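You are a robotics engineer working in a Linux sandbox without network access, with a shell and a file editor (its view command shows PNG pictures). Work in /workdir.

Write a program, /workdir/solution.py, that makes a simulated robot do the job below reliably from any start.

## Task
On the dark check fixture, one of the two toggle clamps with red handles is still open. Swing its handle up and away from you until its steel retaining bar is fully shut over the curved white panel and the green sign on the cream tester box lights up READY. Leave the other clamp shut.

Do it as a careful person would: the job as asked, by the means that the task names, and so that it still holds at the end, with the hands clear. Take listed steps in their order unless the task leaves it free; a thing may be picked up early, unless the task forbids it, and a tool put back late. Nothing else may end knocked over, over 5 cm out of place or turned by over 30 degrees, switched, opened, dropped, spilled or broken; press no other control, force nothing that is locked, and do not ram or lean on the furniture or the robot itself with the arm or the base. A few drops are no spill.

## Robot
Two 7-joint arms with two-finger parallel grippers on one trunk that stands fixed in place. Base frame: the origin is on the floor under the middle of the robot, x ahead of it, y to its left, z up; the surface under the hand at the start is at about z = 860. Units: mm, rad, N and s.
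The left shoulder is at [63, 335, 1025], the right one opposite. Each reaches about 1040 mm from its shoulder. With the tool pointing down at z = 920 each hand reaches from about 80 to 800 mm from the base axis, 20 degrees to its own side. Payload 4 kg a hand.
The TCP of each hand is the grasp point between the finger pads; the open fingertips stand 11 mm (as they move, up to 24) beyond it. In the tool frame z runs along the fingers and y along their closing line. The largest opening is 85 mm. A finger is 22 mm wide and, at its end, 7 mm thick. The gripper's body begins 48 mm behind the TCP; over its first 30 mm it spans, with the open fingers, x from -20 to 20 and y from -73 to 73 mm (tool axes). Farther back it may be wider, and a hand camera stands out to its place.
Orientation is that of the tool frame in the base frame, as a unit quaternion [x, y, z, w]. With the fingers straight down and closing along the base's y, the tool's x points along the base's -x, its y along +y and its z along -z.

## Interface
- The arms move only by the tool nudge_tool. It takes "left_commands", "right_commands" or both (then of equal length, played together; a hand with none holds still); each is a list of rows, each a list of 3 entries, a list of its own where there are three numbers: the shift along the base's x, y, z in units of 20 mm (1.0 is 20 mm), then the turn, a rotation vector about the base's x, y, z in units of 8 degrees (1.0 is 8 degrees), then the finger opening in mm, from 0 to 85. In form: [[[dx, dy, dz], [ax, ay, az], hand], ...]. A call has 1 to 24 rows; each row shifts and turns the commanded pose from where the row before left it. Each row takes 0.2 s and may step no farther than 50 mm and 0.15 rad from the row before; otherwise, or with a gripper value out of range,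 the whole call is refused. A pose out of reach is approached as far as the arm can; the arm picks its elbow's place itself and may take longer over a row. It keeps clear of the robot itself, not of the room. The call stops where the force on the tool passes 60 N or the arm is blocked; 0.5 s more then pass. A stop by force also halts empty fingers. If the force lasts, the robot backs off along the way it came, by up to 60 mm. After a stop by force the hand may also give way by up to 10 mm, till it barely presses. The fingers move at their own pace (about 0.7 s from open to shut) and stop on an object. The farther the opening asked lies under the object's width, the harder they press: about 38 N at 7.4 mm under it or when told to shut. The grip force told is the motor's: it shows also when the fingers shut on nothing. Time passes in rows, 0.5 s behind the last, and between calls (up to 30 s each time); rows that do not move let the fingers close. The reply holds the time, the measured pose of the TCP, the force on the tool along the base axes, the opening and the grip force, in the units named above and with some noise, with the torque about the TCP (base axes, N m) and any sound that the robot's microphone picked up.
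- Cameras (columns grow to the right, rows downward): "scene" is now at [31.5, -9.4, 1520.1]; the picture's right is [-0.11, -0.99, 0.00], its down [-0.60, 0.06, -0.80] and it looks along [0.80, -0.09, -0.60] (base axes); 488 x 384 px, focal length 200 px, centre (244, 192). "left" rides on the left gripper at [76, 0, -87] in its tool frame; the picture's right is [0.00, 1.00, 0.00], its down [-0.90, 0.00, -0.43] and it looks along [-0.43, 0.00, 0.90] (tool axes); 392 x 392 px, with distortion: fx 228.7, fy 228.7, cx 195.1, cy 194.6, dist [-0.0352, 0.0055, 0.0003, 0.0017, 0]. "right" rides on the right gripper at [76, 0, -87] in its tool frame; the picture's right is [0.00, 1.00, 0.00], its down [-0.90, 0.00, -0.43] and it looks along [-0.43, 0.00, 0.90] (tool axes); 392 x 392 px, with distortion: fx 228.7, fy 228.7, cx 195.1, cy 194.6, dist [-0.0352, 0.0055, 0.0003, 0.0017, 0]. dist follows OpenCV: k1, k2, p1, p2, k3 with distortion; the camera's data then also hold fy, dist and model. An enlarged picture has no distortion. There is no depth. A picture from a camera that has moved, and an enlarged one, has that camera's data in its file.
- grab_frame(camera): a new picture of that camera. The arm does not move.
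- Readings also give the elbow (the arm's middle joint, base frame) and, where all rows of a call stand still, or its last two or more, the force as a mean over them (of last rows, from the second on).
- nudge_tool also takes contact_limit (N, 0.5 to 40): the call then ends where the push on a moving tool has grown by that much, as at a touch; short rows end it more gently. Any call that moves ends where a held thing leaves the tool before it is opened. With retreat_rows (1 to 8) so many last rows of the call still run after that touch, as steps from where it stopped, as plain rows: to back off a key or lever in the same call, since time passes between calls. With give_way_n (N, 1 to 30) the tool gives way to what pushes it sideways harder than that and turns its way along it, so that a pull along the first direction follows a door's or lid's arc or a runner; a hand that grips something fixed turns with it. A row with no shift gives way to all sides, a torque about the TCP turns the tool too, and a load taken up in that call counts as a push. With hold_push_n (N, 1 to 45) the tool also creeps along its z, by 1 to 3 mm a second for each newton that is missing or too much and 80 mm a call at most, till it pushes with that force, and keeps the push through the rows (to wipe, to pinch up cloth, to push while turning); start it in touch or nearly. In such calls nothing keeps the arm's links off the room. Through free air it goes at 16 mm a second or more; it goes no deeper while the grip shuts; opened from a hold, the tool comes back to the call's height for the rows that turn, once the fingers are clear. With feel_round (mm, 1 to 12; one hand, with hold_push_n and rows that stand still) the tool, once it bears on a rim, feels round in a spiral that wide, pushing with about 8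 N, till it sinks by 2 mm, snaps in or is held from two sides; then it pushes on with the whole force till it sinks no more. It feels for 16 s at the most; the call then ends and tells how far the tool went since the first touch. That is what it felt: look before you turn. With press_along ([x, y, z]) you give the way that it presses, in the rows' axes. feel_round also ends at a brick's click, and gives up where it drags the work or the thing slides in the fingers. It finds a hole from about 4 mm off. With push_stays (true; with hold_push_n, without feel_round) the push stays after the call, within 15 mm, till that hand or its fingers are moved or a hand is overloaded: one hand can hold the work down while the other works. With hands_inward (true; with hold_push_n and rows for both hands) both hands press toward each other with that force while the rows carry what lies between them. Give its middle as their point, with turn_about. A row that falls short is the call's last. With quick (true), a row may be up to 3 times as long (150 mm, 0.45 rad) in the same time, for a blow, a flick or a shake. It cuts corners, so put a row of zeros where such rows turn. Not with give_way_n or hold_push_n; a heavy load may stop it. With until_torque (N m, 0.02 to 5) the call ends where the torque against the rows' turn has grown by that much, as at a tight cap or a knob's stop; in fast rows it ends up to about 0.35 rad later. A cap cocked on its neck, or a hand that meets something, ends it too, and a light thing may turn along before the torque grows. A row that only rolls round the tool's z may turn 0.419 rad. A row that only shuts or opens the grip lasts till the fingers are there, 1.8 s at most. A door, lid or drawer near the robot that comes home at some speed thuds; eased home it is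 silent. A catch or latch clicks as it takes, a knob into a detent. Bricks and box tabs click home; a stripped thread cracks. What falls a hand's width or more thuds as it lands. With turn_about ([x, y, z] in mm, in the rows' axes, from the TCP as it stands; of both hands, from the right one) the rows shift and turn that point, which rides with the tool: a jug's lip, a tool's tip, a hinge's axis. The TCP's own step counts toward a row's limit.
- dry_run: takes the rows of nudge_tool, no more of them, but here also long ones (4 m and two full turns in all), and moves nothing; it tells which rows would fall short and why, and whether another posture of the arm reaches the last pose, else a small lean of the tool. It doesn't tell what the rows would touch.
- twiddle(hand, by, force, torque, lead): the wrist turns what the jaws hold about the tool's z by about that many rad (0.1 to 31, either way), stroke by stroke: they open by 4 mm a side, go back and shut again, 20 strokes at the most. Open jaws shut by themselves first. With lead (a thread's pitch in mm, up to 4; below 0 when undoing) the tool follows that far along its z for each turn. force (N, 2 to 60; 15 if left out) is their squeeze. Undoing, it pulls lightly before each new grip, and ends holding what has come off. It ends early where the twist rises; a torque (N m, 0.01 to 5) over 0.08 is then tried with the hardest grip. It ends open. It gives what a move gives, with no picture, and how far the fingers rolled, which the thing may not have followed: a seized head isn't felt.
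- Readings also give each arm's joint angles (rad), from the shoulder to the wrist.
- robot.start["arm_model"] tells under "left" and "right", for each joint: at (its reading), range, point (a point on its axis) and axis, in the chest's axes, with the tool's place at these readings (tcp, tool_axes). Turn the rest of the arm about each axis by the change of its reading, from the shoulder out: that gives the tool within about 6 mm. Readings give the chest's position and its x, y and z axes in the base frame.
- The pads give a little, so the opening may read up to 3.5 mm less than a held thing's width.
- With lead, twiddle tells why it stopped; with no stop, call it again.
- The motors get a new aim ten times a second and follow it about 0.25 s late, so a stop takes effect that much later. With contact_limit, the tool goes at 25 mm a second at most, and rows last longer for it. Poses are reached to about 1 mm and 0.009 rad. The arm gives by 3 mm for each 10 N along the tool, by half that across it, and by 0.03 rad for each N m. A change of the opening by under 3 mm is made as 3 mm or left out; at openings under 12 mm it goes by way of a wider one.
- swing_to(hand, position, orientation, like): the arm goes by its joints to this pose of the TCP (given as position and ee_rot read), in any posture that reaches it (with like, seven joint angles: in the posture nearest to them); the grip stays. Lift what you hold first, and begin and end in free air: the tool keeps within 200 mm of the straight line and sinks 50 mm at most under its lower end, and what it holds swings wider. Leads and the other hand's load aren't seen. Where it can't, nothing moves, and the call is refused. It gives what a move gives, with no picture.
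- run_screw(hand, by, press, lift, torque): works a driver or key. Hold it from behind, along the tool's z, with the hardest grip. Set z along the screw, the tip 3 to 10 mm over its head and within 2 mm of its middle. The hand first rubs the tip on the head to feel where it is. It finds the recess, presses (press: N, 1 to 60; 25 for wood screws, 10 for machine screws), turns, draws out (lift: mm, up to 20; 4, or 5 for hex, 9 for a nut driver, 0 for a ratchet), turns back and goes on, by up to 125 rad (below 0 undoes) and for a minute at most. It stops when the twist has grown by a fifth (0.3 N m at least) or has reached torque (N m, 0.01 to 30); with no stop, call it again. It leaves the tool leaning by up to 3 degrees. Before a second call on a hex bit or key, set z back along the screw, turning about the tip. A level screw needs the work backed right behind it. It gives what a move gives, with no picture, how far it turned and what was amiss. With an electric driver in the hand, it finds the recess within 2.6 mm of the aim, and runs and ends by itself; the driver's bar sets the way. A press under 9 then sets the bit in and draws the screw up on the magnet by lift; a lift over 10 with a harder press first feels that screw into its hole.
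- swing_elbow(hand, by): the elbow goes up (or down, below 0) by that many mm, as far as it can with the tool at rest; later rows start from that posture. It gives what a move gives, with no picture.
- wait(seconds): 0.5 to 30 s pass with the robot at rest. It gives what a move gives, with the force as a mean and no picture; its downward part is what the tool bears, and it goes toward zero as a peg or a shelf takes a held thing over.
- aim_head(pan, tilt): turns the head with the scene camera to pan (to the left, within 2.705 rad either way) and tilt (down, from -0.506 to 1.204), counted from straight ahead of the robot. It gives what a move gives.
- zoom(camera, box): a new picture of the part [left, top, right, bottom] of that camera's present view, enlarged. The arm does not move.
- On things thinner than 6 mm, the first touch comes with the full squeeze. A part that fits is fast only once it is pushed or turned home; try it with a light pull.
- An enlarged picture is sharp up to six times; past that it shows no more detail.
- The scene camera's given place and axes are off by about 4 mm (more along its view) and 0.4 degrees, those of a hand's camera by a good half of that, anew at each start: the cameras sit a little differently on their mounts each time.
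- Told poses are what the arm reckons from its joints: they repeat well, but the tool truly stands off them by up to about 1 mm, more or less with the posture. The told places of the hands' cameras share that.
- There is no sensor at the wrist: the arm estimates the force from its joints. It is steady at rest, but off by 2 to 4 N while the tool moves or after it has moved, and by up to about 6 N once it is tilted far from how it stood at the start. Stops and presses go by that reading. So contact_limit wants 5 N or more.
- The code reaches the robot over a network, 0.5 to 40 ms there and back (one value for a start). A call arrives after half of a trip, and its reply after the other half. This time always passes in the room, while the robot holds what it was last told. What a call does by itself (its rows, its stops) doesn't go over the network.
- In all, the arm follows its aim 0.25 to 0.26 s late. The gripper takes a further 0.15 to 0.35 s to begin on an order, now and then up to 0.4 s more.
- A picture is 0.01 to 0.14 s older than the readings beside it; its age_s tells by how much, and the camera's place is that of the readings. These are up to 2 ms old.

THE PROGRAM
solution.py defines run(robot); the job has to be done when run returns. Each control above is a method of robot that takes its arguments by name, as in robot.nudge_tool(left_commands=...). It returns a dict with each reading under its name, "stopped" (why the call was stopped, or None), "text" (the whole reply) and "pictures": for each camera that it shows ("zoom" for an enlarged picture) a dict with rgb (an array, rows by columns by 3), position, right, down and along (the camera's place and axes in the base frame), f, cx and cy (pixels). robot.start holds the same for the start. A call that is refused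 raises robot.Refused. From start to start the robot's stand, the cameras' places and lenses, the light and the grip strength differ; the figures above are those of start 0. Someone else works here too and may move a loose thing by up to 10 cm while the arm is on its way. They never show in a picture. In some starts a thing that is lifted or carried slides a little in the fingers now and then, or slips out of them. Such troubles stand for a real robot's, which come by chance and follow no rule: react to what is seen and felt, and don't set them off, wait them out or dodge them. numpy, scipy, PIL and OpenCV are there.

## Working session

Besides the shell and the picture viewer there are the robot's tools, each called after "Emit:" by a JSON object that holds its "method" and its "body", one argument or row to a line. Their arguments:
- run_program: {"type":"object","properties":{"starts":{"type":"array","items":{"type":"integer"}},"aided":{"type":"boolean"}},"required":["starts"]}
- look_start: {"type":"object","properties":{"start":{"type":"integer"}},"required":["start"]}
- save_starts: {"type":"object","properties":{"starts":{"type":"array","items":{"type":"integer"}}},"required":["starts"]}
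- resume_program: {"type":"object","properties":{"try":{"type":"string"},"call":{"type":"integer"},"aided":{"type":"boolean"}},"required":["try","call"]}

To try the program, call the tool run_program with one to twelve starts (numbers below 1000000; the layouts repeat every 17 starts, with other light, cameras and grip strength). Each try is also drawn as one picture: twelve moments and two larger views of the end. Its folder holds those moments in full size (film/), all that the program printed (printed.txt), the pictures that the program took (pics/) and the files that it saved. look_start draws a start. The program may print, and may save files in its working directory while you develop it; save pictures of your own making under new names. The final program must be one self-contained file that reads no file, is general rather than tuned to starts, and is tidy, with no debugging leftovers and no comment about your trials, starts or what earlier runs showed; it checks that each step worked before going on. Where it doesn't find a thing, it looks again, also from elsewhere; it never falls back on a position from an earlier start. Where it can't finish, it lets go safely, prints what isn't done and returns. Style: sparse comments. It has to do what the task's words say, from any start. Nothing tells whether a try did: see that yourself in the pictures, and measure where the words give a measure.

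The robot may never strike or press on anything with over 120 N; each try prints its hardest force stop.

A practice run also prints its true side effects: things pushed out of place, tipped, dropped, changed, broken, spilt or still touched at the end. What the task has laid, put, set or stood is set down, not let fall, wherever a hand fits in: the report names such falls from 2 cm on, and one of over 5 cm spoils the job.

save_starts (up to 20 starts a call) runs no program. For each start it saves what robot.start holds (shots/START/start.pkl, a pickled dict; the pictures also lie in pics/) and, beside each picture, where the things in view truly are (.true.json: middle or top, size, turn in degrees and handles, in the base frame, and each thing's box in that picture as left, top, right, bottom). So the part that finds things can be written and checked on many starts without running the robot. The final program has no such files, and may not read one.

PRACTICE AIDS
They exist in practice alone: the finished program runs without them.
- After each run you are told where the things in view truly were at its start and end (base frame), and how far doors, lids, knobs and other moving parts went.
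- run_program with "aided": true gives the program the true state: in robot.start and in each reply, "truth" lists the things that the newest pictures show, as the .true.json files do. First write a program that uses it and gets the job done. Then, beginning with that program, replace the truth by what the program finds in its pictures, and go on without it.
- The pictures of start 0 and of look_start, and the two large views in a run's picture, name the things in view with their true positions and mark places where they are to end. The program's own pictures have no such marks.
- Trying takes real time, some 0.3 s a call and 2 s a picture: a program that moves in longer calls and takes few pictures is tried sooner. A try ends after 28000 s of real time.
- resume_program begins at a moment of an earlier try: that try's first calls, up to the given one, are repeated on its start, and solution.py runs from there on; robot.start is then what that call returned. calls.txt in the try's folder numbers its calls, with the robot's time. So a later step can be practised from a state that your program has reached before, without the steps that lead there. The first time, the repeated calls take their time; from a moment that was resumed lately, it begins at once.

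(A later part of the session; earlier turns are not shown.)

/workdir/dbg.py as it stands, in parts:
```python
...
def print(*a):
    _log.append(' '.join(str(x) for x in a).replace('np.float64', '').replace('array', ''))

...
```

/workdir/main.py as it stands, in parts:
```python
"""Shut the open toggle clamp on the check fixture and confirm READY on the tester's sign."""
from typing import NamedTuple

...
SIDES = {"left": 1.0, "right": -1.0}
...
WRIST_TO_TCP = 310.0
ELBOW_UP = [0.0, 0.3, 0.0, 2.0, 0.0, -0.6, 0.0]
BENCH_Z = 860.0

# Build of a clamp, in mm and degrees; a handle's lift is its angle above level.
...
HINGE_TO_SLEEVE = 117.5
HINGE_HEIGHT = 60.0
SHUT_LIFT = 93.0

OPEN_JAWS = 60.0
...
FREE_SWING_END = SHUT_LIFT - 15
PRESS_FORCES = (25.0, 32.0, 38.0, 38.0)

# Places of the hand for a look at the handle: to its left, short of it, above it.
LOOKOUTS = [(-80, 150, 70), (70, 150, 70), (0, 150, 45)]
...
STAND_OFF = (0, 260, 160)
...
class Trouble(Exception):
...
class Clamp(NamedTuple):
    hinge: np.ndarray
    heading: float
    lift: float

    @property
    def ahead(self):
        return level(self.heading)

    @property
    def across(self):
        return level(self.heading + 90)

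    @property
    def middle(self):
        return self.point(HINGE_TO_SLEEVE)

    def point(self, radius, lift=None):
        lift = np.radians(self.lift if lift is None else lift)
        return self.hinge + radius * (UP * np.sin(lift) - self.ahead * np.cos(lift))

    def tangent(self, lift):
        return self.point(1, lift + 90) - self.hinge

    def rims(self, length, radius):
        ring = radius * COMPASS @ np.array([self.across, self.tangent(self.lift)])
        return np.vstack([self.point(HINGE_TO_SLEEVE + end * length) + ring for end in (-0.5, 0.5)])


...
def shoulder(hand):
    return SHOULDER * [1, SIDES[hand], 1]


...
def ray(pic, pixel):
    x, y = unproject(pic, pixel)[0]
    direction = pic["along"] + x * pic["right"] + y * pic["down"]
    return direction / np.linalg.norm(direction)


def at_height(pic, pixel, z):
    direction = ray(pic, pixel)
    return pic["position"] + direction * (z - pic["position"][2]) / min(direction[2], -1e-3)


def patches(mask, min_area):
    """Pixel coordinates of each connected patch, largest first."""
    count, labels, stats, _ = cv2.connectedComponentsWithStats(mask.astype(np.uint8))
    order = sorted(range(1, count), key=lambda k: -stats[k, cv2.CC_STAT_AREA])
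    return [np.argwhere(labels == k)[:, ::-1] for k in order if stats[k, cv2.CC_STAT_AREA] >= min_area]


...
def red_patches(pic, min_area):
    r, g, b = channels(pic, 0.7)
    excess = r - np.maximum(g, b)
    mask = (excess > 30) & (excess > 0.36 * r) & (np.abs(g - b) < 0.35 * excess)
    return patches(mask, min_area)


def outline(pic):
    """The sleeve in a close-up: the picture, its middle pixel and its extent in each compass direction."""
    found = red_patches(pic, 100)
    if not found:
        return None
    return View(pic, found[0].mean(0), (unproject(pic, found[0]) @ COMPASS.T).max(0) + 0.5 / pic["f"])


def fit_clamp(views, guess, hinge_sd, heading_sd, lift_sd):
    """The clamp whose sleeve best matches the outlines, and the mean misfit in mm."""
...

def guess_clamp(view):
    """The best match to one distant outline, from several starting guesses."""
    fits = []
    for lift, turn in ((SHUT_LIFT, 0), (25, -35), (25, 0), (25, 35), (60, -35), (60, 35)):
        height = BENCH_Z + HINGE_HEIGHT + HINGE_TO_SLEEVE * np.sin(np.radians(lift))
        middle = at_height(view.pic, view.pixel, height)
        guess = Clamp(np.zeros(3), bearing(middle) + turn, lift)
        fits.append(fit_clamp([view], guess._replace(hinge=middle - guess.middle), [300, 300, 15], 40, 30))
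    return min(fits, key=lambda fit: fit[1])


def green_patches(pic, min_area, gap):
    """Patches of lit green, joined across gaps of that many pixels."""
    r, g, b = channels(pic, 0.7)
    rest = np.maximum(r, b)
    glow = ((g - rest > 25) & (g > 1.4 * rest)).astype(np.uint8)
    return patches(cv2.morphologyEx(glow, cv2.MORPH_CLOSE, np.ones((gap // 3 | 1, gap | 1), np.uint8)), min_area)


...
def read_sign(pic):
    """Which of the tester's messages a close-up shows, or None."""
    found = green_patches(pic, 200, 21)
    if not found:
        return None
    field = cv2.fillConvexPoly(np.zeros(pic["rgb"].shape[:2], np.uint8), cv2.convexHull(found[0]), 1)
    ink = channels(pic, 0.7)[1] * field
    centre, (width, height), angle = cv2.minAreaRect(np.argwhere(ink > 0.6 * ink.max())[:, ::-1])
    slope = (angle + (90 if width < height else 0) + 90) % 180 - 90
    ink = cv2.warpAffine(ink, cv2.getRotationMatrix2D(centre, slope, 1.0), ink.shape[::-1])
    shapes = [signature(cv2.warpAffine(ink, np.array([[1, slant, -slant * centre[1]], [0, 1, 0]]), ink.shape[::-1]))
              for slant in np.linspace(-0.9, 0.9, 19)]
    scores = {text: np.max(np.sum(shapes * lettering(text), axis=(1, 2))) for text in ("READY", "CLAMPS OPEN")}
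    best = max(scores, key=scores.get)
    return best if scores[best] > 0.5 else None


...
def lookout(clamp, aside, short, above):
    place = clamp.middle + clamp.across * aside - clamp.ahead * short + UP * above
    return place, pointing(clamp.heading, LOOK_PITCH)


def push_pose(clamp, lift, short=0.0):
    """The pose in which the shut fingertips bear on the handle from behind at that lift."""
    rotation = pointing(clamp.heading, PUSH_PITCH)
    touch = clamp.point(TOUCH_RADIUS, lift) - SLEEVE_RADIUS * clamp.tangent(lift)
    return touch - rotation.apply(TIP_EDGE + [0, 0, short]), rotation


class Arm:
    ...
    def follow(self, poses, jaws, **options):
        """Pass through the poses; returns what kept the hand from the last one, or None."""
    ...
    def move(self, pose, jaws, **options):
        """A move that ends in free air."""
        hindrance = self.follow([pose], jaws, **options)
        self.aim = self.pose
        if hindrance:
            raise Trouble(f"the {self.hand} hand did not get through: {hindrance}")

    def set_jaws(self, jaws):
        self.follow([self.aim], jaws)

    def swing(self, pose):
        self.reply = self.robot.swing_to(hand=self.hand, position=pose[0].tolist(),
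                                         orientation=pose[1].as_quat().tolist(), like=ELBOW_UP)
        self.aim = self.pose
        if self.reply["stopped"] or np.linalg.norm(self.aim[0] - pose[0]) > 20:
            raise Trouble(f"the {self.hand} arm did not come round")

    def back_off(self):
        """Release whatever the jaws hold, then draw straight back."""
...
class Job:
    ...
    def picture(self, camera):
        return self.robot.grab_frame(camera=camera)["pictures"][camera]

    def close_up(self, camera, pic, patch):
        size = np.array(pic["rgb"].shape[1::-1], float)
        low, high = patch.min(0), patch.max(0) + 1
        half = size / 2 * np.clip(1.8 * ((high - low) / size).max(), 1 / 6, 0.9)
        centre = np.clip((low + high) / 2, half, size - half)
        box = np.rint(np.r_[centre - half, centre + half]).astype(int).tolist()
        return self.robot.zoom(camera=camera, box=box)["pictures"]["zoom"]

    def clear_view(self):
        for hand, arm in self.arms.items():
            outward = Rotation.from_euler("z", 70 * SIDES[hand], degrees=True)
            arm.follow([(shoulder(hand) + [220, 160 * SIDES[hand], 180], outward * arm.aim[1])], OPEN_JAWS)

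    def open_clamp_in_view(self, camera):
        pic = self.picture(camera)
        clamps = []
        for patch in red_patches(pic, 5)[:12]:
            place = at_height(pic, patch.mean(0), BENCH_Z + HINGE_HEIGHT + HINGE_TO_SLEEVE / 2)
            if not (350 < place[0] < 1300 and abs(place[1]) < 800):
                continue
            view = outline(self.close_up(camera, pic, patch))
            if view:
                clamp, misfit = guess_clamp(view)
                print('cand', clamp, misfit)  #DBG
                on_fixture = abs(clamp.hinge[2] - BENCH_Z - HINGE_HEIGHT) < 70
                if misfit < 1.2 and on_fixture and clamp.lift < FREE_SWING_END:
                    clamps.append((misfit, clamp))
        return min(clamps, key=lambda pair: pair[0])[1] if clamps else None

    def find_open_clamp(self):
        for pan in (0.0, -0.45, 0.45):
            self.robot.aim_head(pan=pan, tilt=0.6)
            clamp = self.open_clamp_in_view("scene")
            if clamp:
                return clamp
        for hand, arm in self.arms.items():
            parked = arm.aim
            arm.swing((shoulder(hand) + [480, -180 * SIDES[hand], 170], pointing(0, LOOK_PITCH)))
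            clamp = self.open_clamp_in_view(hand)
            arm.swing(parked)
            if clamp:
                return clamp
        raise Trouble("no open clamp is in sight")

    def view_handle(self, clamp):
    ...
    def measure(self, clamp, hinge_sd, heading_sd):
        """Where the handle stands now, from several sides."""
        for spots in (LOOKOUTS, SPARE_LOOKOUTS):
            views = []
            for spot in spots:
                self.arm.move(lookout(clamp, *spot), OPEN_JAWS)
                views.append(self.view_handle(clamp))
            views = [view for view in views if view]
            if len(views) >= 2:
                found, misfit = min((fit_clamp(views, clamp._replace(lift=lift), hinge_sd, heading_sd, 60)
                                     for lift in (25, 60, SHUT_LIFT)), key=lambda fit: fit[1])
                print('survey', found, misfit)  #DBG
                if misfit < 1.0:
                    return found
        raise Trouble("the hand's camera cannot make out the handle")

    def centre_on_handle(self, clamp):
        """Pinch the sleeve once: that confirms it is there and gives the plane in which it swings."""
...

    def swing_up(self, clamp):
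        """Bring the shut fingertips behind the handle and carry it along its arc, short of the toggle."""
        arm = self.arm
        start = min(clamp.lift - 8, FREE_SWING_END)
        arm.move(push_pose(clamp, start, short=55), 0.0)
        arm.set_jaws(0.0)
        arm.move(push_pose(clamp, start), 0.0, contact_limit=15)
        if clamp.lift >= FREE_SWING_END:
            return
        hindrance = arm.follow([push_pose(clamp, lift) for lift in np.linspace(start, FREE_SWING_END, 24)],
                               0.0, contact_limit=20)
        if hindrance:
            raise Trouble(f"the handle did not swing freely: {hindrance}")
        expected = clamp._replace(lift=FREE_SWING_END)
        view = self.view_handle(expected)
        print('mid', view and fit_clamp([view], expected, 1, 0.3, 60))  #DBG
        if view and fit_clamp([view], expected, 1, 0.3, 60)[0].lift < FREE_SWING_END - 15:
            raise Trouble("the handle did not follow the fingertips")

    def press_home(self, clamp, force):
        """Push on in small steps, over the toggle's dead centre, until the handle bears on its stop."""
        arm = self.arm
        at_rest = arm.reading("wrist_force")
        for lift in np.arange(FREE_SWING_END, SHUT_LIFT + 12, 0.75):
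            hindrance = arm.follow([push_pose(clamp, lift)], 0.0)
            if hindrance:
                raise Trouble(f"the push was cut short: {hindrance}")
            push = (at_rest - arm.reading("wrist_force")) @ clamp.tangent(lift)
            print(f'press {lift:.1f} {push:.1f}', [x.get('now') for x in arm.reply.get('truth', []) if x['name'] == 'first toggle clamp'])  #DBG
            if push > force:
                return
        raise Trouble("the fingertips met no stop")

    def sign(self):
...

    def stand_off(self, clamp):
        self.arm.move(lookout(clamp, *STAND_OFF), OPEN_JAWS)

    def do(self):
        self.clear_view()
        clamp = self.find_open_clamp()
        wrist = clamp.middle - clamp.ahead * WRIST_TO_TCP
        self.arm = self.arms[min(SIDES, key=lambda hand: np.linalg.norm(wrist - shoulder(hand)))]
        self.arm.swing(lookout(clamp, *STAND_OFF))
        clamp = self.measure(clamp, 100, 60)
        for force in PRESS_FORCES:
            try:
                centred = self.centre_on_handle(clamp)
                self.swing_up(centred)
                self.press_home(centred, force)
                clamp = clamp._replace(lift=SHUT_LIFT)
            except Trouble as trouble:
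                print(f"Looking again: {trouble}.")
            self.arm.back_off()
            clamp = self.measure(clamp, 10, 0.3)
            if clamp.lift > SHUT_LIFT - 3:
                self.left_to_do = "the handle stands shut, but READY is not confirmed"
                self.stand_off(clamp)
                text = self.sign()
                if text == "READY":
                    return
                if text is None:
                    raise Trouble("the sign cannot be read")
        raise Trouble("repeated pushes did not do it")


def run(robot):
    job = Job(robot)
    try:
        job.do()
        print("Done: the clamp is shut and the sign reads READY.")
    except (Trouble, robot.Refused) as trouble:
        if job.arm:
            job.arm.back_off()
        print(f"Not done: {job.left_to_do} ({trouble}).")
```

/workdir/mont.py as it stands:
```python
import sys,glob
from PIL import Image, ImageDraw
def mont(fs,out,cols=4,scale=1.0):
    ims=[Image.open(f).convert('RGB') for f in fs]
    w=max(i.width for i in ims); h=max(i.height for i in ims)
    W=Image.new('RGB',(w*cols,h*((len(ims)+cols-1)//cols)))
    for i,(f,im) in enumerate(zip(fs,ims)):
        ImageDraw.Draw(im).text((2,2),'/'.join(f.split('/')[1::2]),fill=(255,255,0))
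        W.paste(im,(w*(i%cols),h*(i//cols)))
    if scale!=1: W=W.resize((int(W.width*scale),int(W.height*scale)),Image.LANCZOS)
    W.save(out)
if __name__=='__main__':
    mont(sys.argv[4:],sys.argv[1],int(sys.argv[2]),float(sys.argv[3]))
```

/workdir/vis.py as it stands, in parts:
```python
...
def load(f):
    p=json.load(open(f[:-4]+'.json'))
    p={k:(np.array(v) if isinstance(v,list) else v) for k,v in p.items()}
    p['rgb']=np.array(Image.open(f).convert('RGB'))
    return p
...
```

Emit:
{"method": "run_program", "body": {
  "starts": [2],
  "aided": true
}}

```text
start 2: the program ran to its end; ended at 79 s after 74 calls; force stops 0; side effects: none; picture: runs/007_start2/film.png
truly, at the start (base frame, mm): first toggle clamp middle [789.0, 24.0, 958.0], turned to 70.0 degrees (shut 0.0, open 70.0); green check button middle [670.0, 465.0, 935.0], slid to -0.0 (shut 0.0, open 4.0)
truly, at the end (base frame, mm): first toggle clamp middle [879.0, 53.0, 1017.0], turned to -0.0 degrees (shut 0.0, open 70.0); first toggle clamp link middle [875.0, 52.0, 960.0], turned to -0.0 degrees (shut 0.0, open 75.0); first toggle clamp arm middle [905.0, 62.0, 943.0], turned to 0.0 degrees (shut 0.0, open 104.0); second toggle clamp middle [875.0, -323.0, 1017.0], turned to -0.0 degrees (shut 0.0, open 70.0)
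truly, parts that move: first toggle clamp turns from 0 (shut) to 70 (open) degrees: 70 at the start, -0 to 70 on the way, -0 at the end; green check button slides from 0 (shut) to 4 (open) mm: -0 at the start, -0 to -0 on the way, -0 at the end; first toggle clamp arm turns from 0 (shut) to 104 (open) degrees: 103.9 at the start, -0.1 to 103.9 on the way, 0 at the end; first toggle clamp link turns from 0 (shut) to 75 (open) degrees: 74.9 at the start, -0 to 74.9 on the way, -0 at the end; second toggle clamp turns from 0 (shut) to 70 (open) degrees: -0 at the start, -0 to -0 on the way, -0 at the end; second toggle clamp link turns from 0 (shut) to 75 (open) degrees: -0 at the start, -0 to -0 on the way, -0 at the end; second toggle clamp arm turns from 0 (shut) to 104 (open) degrees: 0 at the start, 0 to 0 on the way, 0 at the end
Done: the clamp is shut and the sign reads READY.
```

```bash
cd /workdir; f=$(find runs/007_start2 -name log.txt); echo $f; awk '/^press/{print; skip=1; next} {if(skip && $0 ~ / nudge r 1 /) next; skip=0; print}' $f | cut -c1-190; python3 mont.py pics/m0.png 6 0.55 $(ls runs/007_start2/pics/*.png | grep -v 000_ | tail -12)
```

```text
runs/007_start2/log.txt
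  2.9 nudge l 11  [283.0, 495.9, 1204.9] F [-0.9, 0.6, -0.7] w 60.5 0.1 q [-0.63, -0.07, 0.01, 1.42, -0.0, 1.79, 2.57] [70.0]  
  5.6 nudge r 11  [282.8, -495.9, 1205.3] F [-0.2, -0.1, -0.2] w 60.5 0.1 q [0.04, -0.1, 0.6, 1.43, 0.05, 1.8, 2.49] [70.0]  
cand Clamp(hinge=([ 854.1, -322.8,  933.6]), heading=(-60.57861292009845), lift=(89.09326295356348)) 0.2070624593759012
cand Clamp(hinge=([ 421.5,  429.6, 1166.5]), heading=(49.683629359625925), lift=(30.7422454541947)) 0.6470129684107992
cand Clamp(hinge=([860.1,  46.7, 929.6]), heading=(17.687665016240025), lift=(22.445741130447978)) 0.21571723075178195
  15.2 swing r 0  [509.4, -64.9, 1134.4] F [-1.1, -1.6, 1.1] w 60.5 0.0 q [0.64, 0.07, -0.18, 2.33, -0.81, -0.71, 0.55] [70.0]  
  17.5 nudge r 5  [636.9, -107.4, 1045.2] F [-1.0, -2.3, 0.5] w 60.5 0.0 q [0.34, 0.44, -0.11, 2.23, -0.18, -0.85, 0.13] [70.0]  
  19.9 nudge r 5  [593.6, 33.8, 1044.1] F [-1.3, -2.6, -0.1] w 60.5 0.1 q [0.75, 0.51, -0.11, 2.08, -0.71, -0.89, 0.4] [70.0]  
  21.1 nudge r 3  [612.9, -32.4, 1019.7] F [-2.5, -2.2, 0.7] w 60.5 0.0 q [0.58, 0.54, -0.1, 2.2, -0.44, -0.95, 0.22] [70.0]  
survey Clamp(hinge=([866.5,  52.8, 923. ]), heading=(18.231087849810358), lift=(22.34184495272547)) 0.17630091204919132
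  23.1 nudge r 3  [687.5, -5.5, 980.3] F [-2.0, -2.2, -0.3] w 60.5 0.0 q [0.55, 0.81, -0.07, 2.0, -0.3, -1.15, 0.15] [70.0]  
  26.4 nudge r 3 15 [754.2, 15.8, 971.2] F [-3.5, -3.3, -0.6] w 59.9 0.1 q [0.52, 0.9, -0.05, 1.76, -0.28, -1.0, 0.17] [70.0]  
  27.9 nudge r 1  [754.7, 14.0, 971.7] F [-1.0, -5.8, 0.2] w 19.9 22.8 q [0.52, 0.89, -0.05, 1.76, -0.29, -0.99, 0.18] [70.0]  
offset -1.8745915049802002
  29.3 nudge r 1  [754.8, 16.1, 971.5] F [-2.0, -1.7, -1.2] w 59.6 0.1 q [0.52, 0.9, -0.05, 1.76, -0.28, -0.98, 0.17] [70.0]  
  30.5 nudge r 3  [678.9, -8.3, 981.1] F [-1.3, -2.4, -0.3] w 59.6 0.2 q [0.55, 0.8, -0.07, 2.03, -0.3, -1.16, 0.14] [70.0]  
  32.0 nudge r 2  [670.6, -14.4, 943.4] F [-2.3, -2.3, 0.5] w 0.0 18.2 q [0.56, 0.9, -0.06, 2.06, -0.3, -1.28, 0.1] [70.0]  
  32.7 nudge r 1  [670.7, -14.4, 943.7] F [-2.4, -2.3, 0.5] w 0.0 18.5 q [0.56, 0.9, -0.06, 2.06, -0.3, -1.28, 0.1] [70.0]  
  35.5 nudge r 2 15 [723.1, 4.4, 936.8] F [-3.2, -2.1, -0.3] w 0.0 18.8 q [0.54, 0.95, -0.05, 1.87, -0.28, -1.14, 0.13] [70.0]  
  41.9 nudge r 24 20 [809.0, 31.3, 1038.4] F [-3.3, -2.7, 0.4] w 0.0 19.0 q [0.51, 0.84, -0.02, 1.55, -0.31, -0.72, 0.22] [17.6]  
mid (Clamp(hinge=([866.9,  52.7, 923.1]), heading=(18.217308234504845), lift=(81.31317314553625)), (0.5158142034674733))
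  42.8 nudge r 1  [808.7, 31.7, 1038.2] F [-2.9, -2.2, 0.8] w 0.0 18.3 q [0.51, 0.84, -0.02, 1.55, -0.3, -0.73, 0.22] [17.6]  
press 78.0 -0.6 [17.6]
press 78.8 -0.2 [17.0]
press 79.5 -0.2 [16.1]
press 80.2 -1.6 [15.4]
press 81.0 -1.4 [14.6]
press 81.8 -1.7 [14.1]
press 82.5 -1.3 [13.2]
press 83.2 -1.6 [12.7]
press 84.0 -0.5 [11.7]
press 84.8 -1.3 [11.0]
press 85.5 -0.6 [10.2]
press 86.2 -1.6 [9.6]
press 87.0 -1.4 [8.7]
press 87.8 -0.0 [8.2]
press 88.5 0.7 [7.3]
press 89.2 3.8 [7.1]
press 90.0 6.2 [6.9]
press 90.8 8.5 [6.8]
press 91.5 11.0 [6.5]
press 92.2 13.7 [6.2]
press 93.0 15.3 [5.8]
press 93.8 14.9 [4.6]
press 94.5 -2.4 [-0.0]
press 95.2 -1.9 [-0.0]
press 96.0 -1.9 [-0.0]
press 96.8 1.1 [-0.0]
press 97.5 5.8 [-0.0]
press 98.2 9.4 [-0.0]
press 99.0 14.6 [-0.0]
press 99.8 20.2 [-0.0]
press 100.5 22.9 [-0.0]
press 101.2 28.7 [-0.0]
  69.2 nudge r 3  [783.1, 22.3, 1050.8] F [-3.0, -3.0, -0.3] w 0.0 18.3 q [0.52, 0.78, -0.02, 1.65, -0.31, -0.76, 0.21] [-0.0]  
  71.3 nudge r 4  [754.6, -67.6, 1111.6] F [-1.4, -1.8, 0.2] w 60.5 0.1 q [0.36, 0.5, -0.04, 1.76, -0.19, -0.44, 0.18] [-0.0]  
  73.7 nudge r 5  [708.3, 73.1, 1110.3] F [-1.6, -3.0, 0.0] w 60.5 0.1 q [0.86, 0.57, 0.24, 1.65, -0.75, -0.43, 0.48] [-0.0]  
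  75.7 nudge r 3  [729.4, 8.5, 1085.3] F [-0.9, -2.8, 1.2] w 60.5 0.0 q [0.63, 0.56, 0.1, 1.75, -0.44, -0.5, 0.28] [-0.0]  
survey Clamp(hinge=([866.2,  52.4, 921.6]), heading=(18.234286293084384), lift=(93.14333329171605)) 0.23920351263839734
  77.5 nudge r 5  [625.7, -26.7, 1199.2] F [-1.3, -2.0, 1.0] w 60.5 0.1 q [0.88, 0.19, 0.29, 1.92, -0.79, -0.35, 0.64] [-0.0]  
Done: the clamp is shut and the sign reads READY.
```

View /workdir/pics/m0.png

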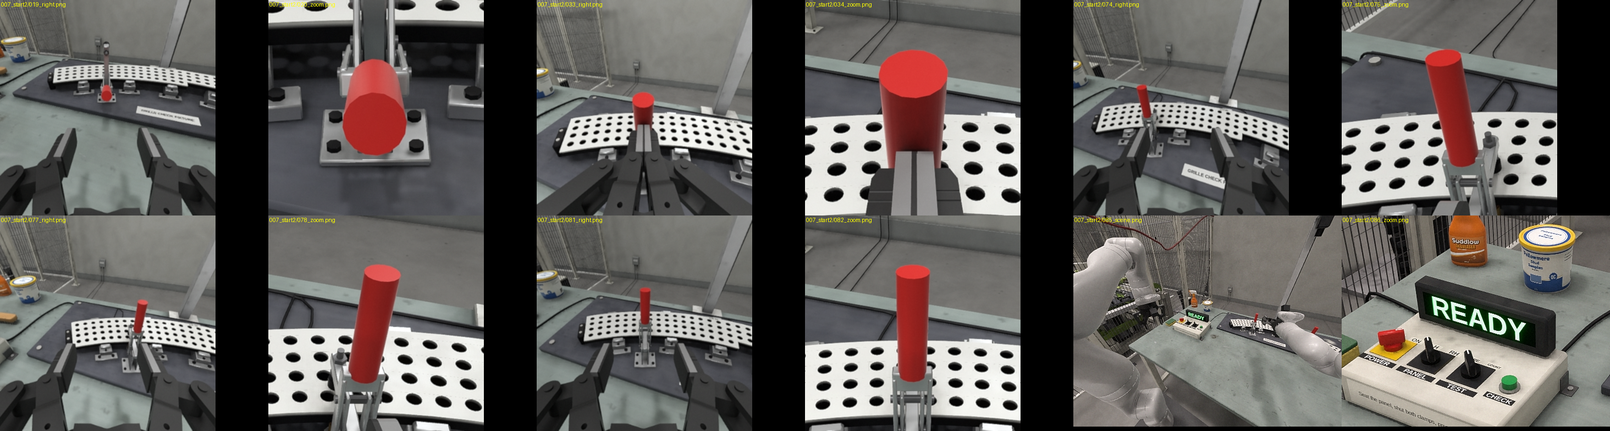

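View /workdir/runs/007_start2/film.png

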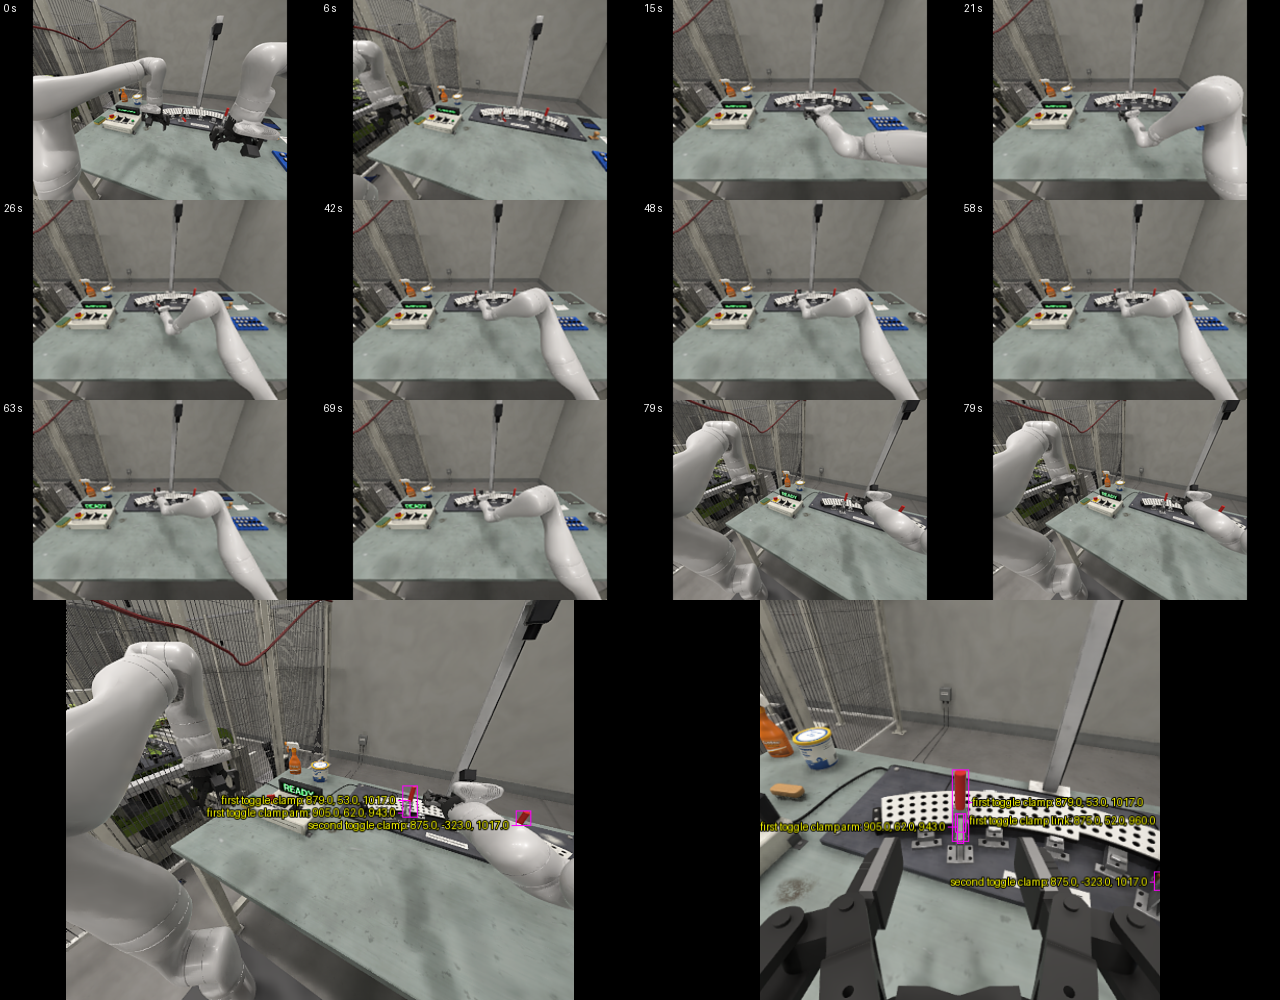

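```bash
cd /workdir; python3 - <<'EOF'
s=open('main.py').read()
def rep(a,b):
    global s
    assert s.count(a)==1,a
    s=s.replace(a,b)
rep('''    return [np.argwhere(labels == k)[:, ::-1] for k in order if stats[k, cv2.CC_STAT_AREA] >= min_area]
''','''    return [np.argwhere(labels.T == k).astype(np.int32, order="C")
            for k in order if stats[k, cv2.CC_STAT_AREA] >= min_area]
''')
rep('''cv2.minAreaRect(np.argwhere(ink > 0.6 * ink.max())[:, ::-1])''','''cv2.minAreaRect(cv2.findNonZero((ink > 0.6 * ink.max()).astype(np.uint8)))''')
a=s.index('    def open_clamp_in_view'); b=s.index('    def find_open_clamp')
s=s[:a]+'''    def open_clamp_in_view(self, camera):
        pic = self.picture(camera)

        def within_reach(patch):
            x, y, _ = at_height(pic, patch.mean(0), HINGE_Z + HINGE_TO_SLEEVE / 2)
            return 350 < x < 1300 and abs(y) < 800

        fits = []
        for patch in [patch for patch in red_patches(pic, 4) if within_reach(patch)][:8]:
            view = outline(self.close_up(camera, pic, patch))
            if view:
                clamp, misfit = guess_clamp(view)
                print('cand', clamp, misfit)  #DBG
                if misfit < MAX_MISFIT and abs(clamp.hinge[2] - HINGE_Z) < 70 and clamp.lift < FREE_SWING_END:
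                    fits.append((clamp, misfit))
        return best_of(fits)[0] if fits else None

'''+s[b:]
rep('''BENCH_Z = 860.0
''','''BENCH_Z = 860.0
''')
rep('''HINGE_HEIGHT = 60.0
''','''HINGE_Z = BENCH_Z + 60.0
''')
rep('''height = BENCH_Z + HINGE_HEIGHT + HINGE_TO_SLEEVE * np.sin(np.radians(lift))
        middle = at_height(view.pic, view.pixel, height)''','''middle = at_height(view.pic, view.pixel, HINGE_Z + HINGE_TO_SLEEVE * np.sin(np.radians(lift)))''')
rep('''    return min(fits, key=lambda fit: fit[1])
''','''    return best_of(fits)
''')
rep('''def guess_clamp(view):''','''def best_of(fits):
    return min(fits, key=lambda fit: fit[1])


def guess_clamp(view):''')
rep('''                found, misfit = min((fit_clamp(views, clamp._replace(lift=lift), hinge_sd, heading_sd, 60)
                                     for lift in (25, 60, SHUT_LIFT)), key=lambda fit: fit[1])
''','''                found, misfit = best_of(fit_clamp(views, clamp._replace(lift=lift), hinge_sd, heading_sd, 60)
                                        for lift in (25, 60, SHUT_LIFT))
''')
rep("if misfit < 1.0:","if misfit < MAX_MISFIT:")
rep('''PRESS_FORCES = (25.0, 32.0, 38.0, 38.0)
''','''PRESS_FORCES = (25.0, 32.0, 38.0, 38.0)
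MAX_MISFIT = 1.2
''')
a=s.index('    def swing_up'); b=s.index('    def press_home')
s=s[:a]+'''    def swing_up(self, clamp):
        """Bring the shut fingertips behind the handle and carry it along its arc, short of the dead centre."""
        arm = self.arm
        start = min(clamp.lift - 8, FREE_SWING_END)
        arm.move(push_pose(clamp, start, short=55), 0.0)
        arm.set_jaws(0.0)
        arm.move(push_pose(clamp, start), 0.0, contact_limit=15)
        arc = [push_pose(clamp, lift) for lift in np.linspace(start, FREE_SWING_END, 24)]
        hindrance = arm.follow(arc, 0.0, contact_limit=20)
        if hindrance:
            raise Trouble(f"the handle did not swing freely: {hindrance}")
        least = FREE_SWING_END - 15
        if clamp.lift < least:
            expected = clamp._replace(lift=FREE_SWING_END)
            view = self.view_handle(expected)
            print('mid', view and fit_clamp([view], expected, 1, 0.3, 60))  #DBG
            if not view or fit_clamp([view], expected, 1, 0.3, 60)[0].lift < least:
                raise Trouble("the handle did not follow the fingertips")

'''+s[b:]
rep("SHUT_LIFT + 12, 0.75","SHUT_LIFT + 15, 0.75")
rep('''    def point(self, radius, lift=None):''','''    @property
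    def shut(self):
        return self.lift > SHUT_LIFT - 3

    def point(self, radius, lift=None):''')
a=s.index('    def stand_off')
s=s[:a]+'''    def do(self):
        self.clear_view()
        clamp = self.find_open_clamp()
        wrist = clamp.middle - clamp.ahead * WRIST_TO_TCP
        self.arm = self.arms[min(SIDES, key=lambda hand: np.linalg.norm(wrist - shoulder(hand)))]
        self.arm.swing(lookout(clamp, *STAND_OFF))
        clamp = self.measure(clamp, 100, 60)
        if clamp.shut:
            raise Trouble("the only clamp that looked open stands shut")
        for force in PRESS_FORCES:
            try:
                centred = self.centre_on_handle(clamp)
                self.swing_up(centred)
                self.press_home(centred, force)
                clamp = clamp._replace(lift=SHUT_LIFT)
            except Trouble as trouble:
                print(f"Looking again: {trouble}.")
            self.arm.back_off()
            clamp = self.measure(clamp, 10, 0.3)
            if clamp.shut:
                self.left_to_do = "the handle stands shut, but READY is not confirmed"
                self.arm.move(lookout(clamp, *STAND_OFF), OPEN_JAWS)
                text = self.sign()
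                if text == "READY":
                    return
                if text is None:
                    raise Trouble("the sign cannot be read")
        raise Trouble("repeated pushes did not do it")


def run(robot):
    job = Job(robot)
    try:
        job.do()
        print("Done: the clamp is shut and the sign reads READY.")
    except (Trouble, robot.Refused) as trouble:
        if job.arm:
            with suppress(robot.Refused):
                job.arm.back_off()
        print(f"Not done: {job.left_to_do} ({trouble}).")
'''
rep('from typing import NamedTuple','from contextlib import suppress\nfrom typing import NamedTuple')
open('main.py','w').write(s)
EOF
cat main.py dbg.py > solution.py
python3 - <<'EOF'
import pickle, json, numpy as np, main as M
for i in range(17):
    d=pickle.load(open(f'shots/{i}/start.pkl','rb')); p=d['pictures']['scene']
    t=json.load(open(f'shots/{i}/pics/000_scene.true.json'))['things'][0]
    H=np.array(t['handles'][0])
    print(i,[(len(q),int(np.linalg.norm(np.cross(M.ray(p,q.mean(0)),H-p['position'])))) for q in M.red_patches(p,4)][:8],[len(q) for q in M.green_patches(p,20,7)])
EOF
```

```text
0 [(59, 603), (45, 15)] []
1 [(62, 579), (38, 5)] [246]
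2 [(94, 875), (92, 330), (50, 5), (38, 575), (30, 851), (27, 766), (17, 834)] [145]
3 [(67, 607), (53, 1), (43, 820), (38, 861), (17, 810), (8, 810), (5, 815), (4, 811)] [153]
4 [(75, 327), (59, 8)] []
5 [(99, 564), (96, 752), (36, 3)] [26]
6 [(79, 311), (39, 4), (34, 603), (7, 826)] [54]
7 [(141, 770), (107, 580), (43, 6)] [76]
8 [(149, 756), (85, 570), (57, 10)] [82]
9 [(102, 315), (68, 596), (57, 6), (31, 804), (10, 813), (6, 802)] [27]
10 [(75, 575), (38, 5)] [169, 20]
11 [(90, 563), (35, 8), (30, 747)] []
12 [(96, 607), (67, 6)] [34]
13 [(244, 765), (82, 574), (45, 12), (36, 328)] []
14 [(51, 567), (37, 8)] []
15 [(66, 6)] [57]
16 [(95, 566), (53, 5)] []
```

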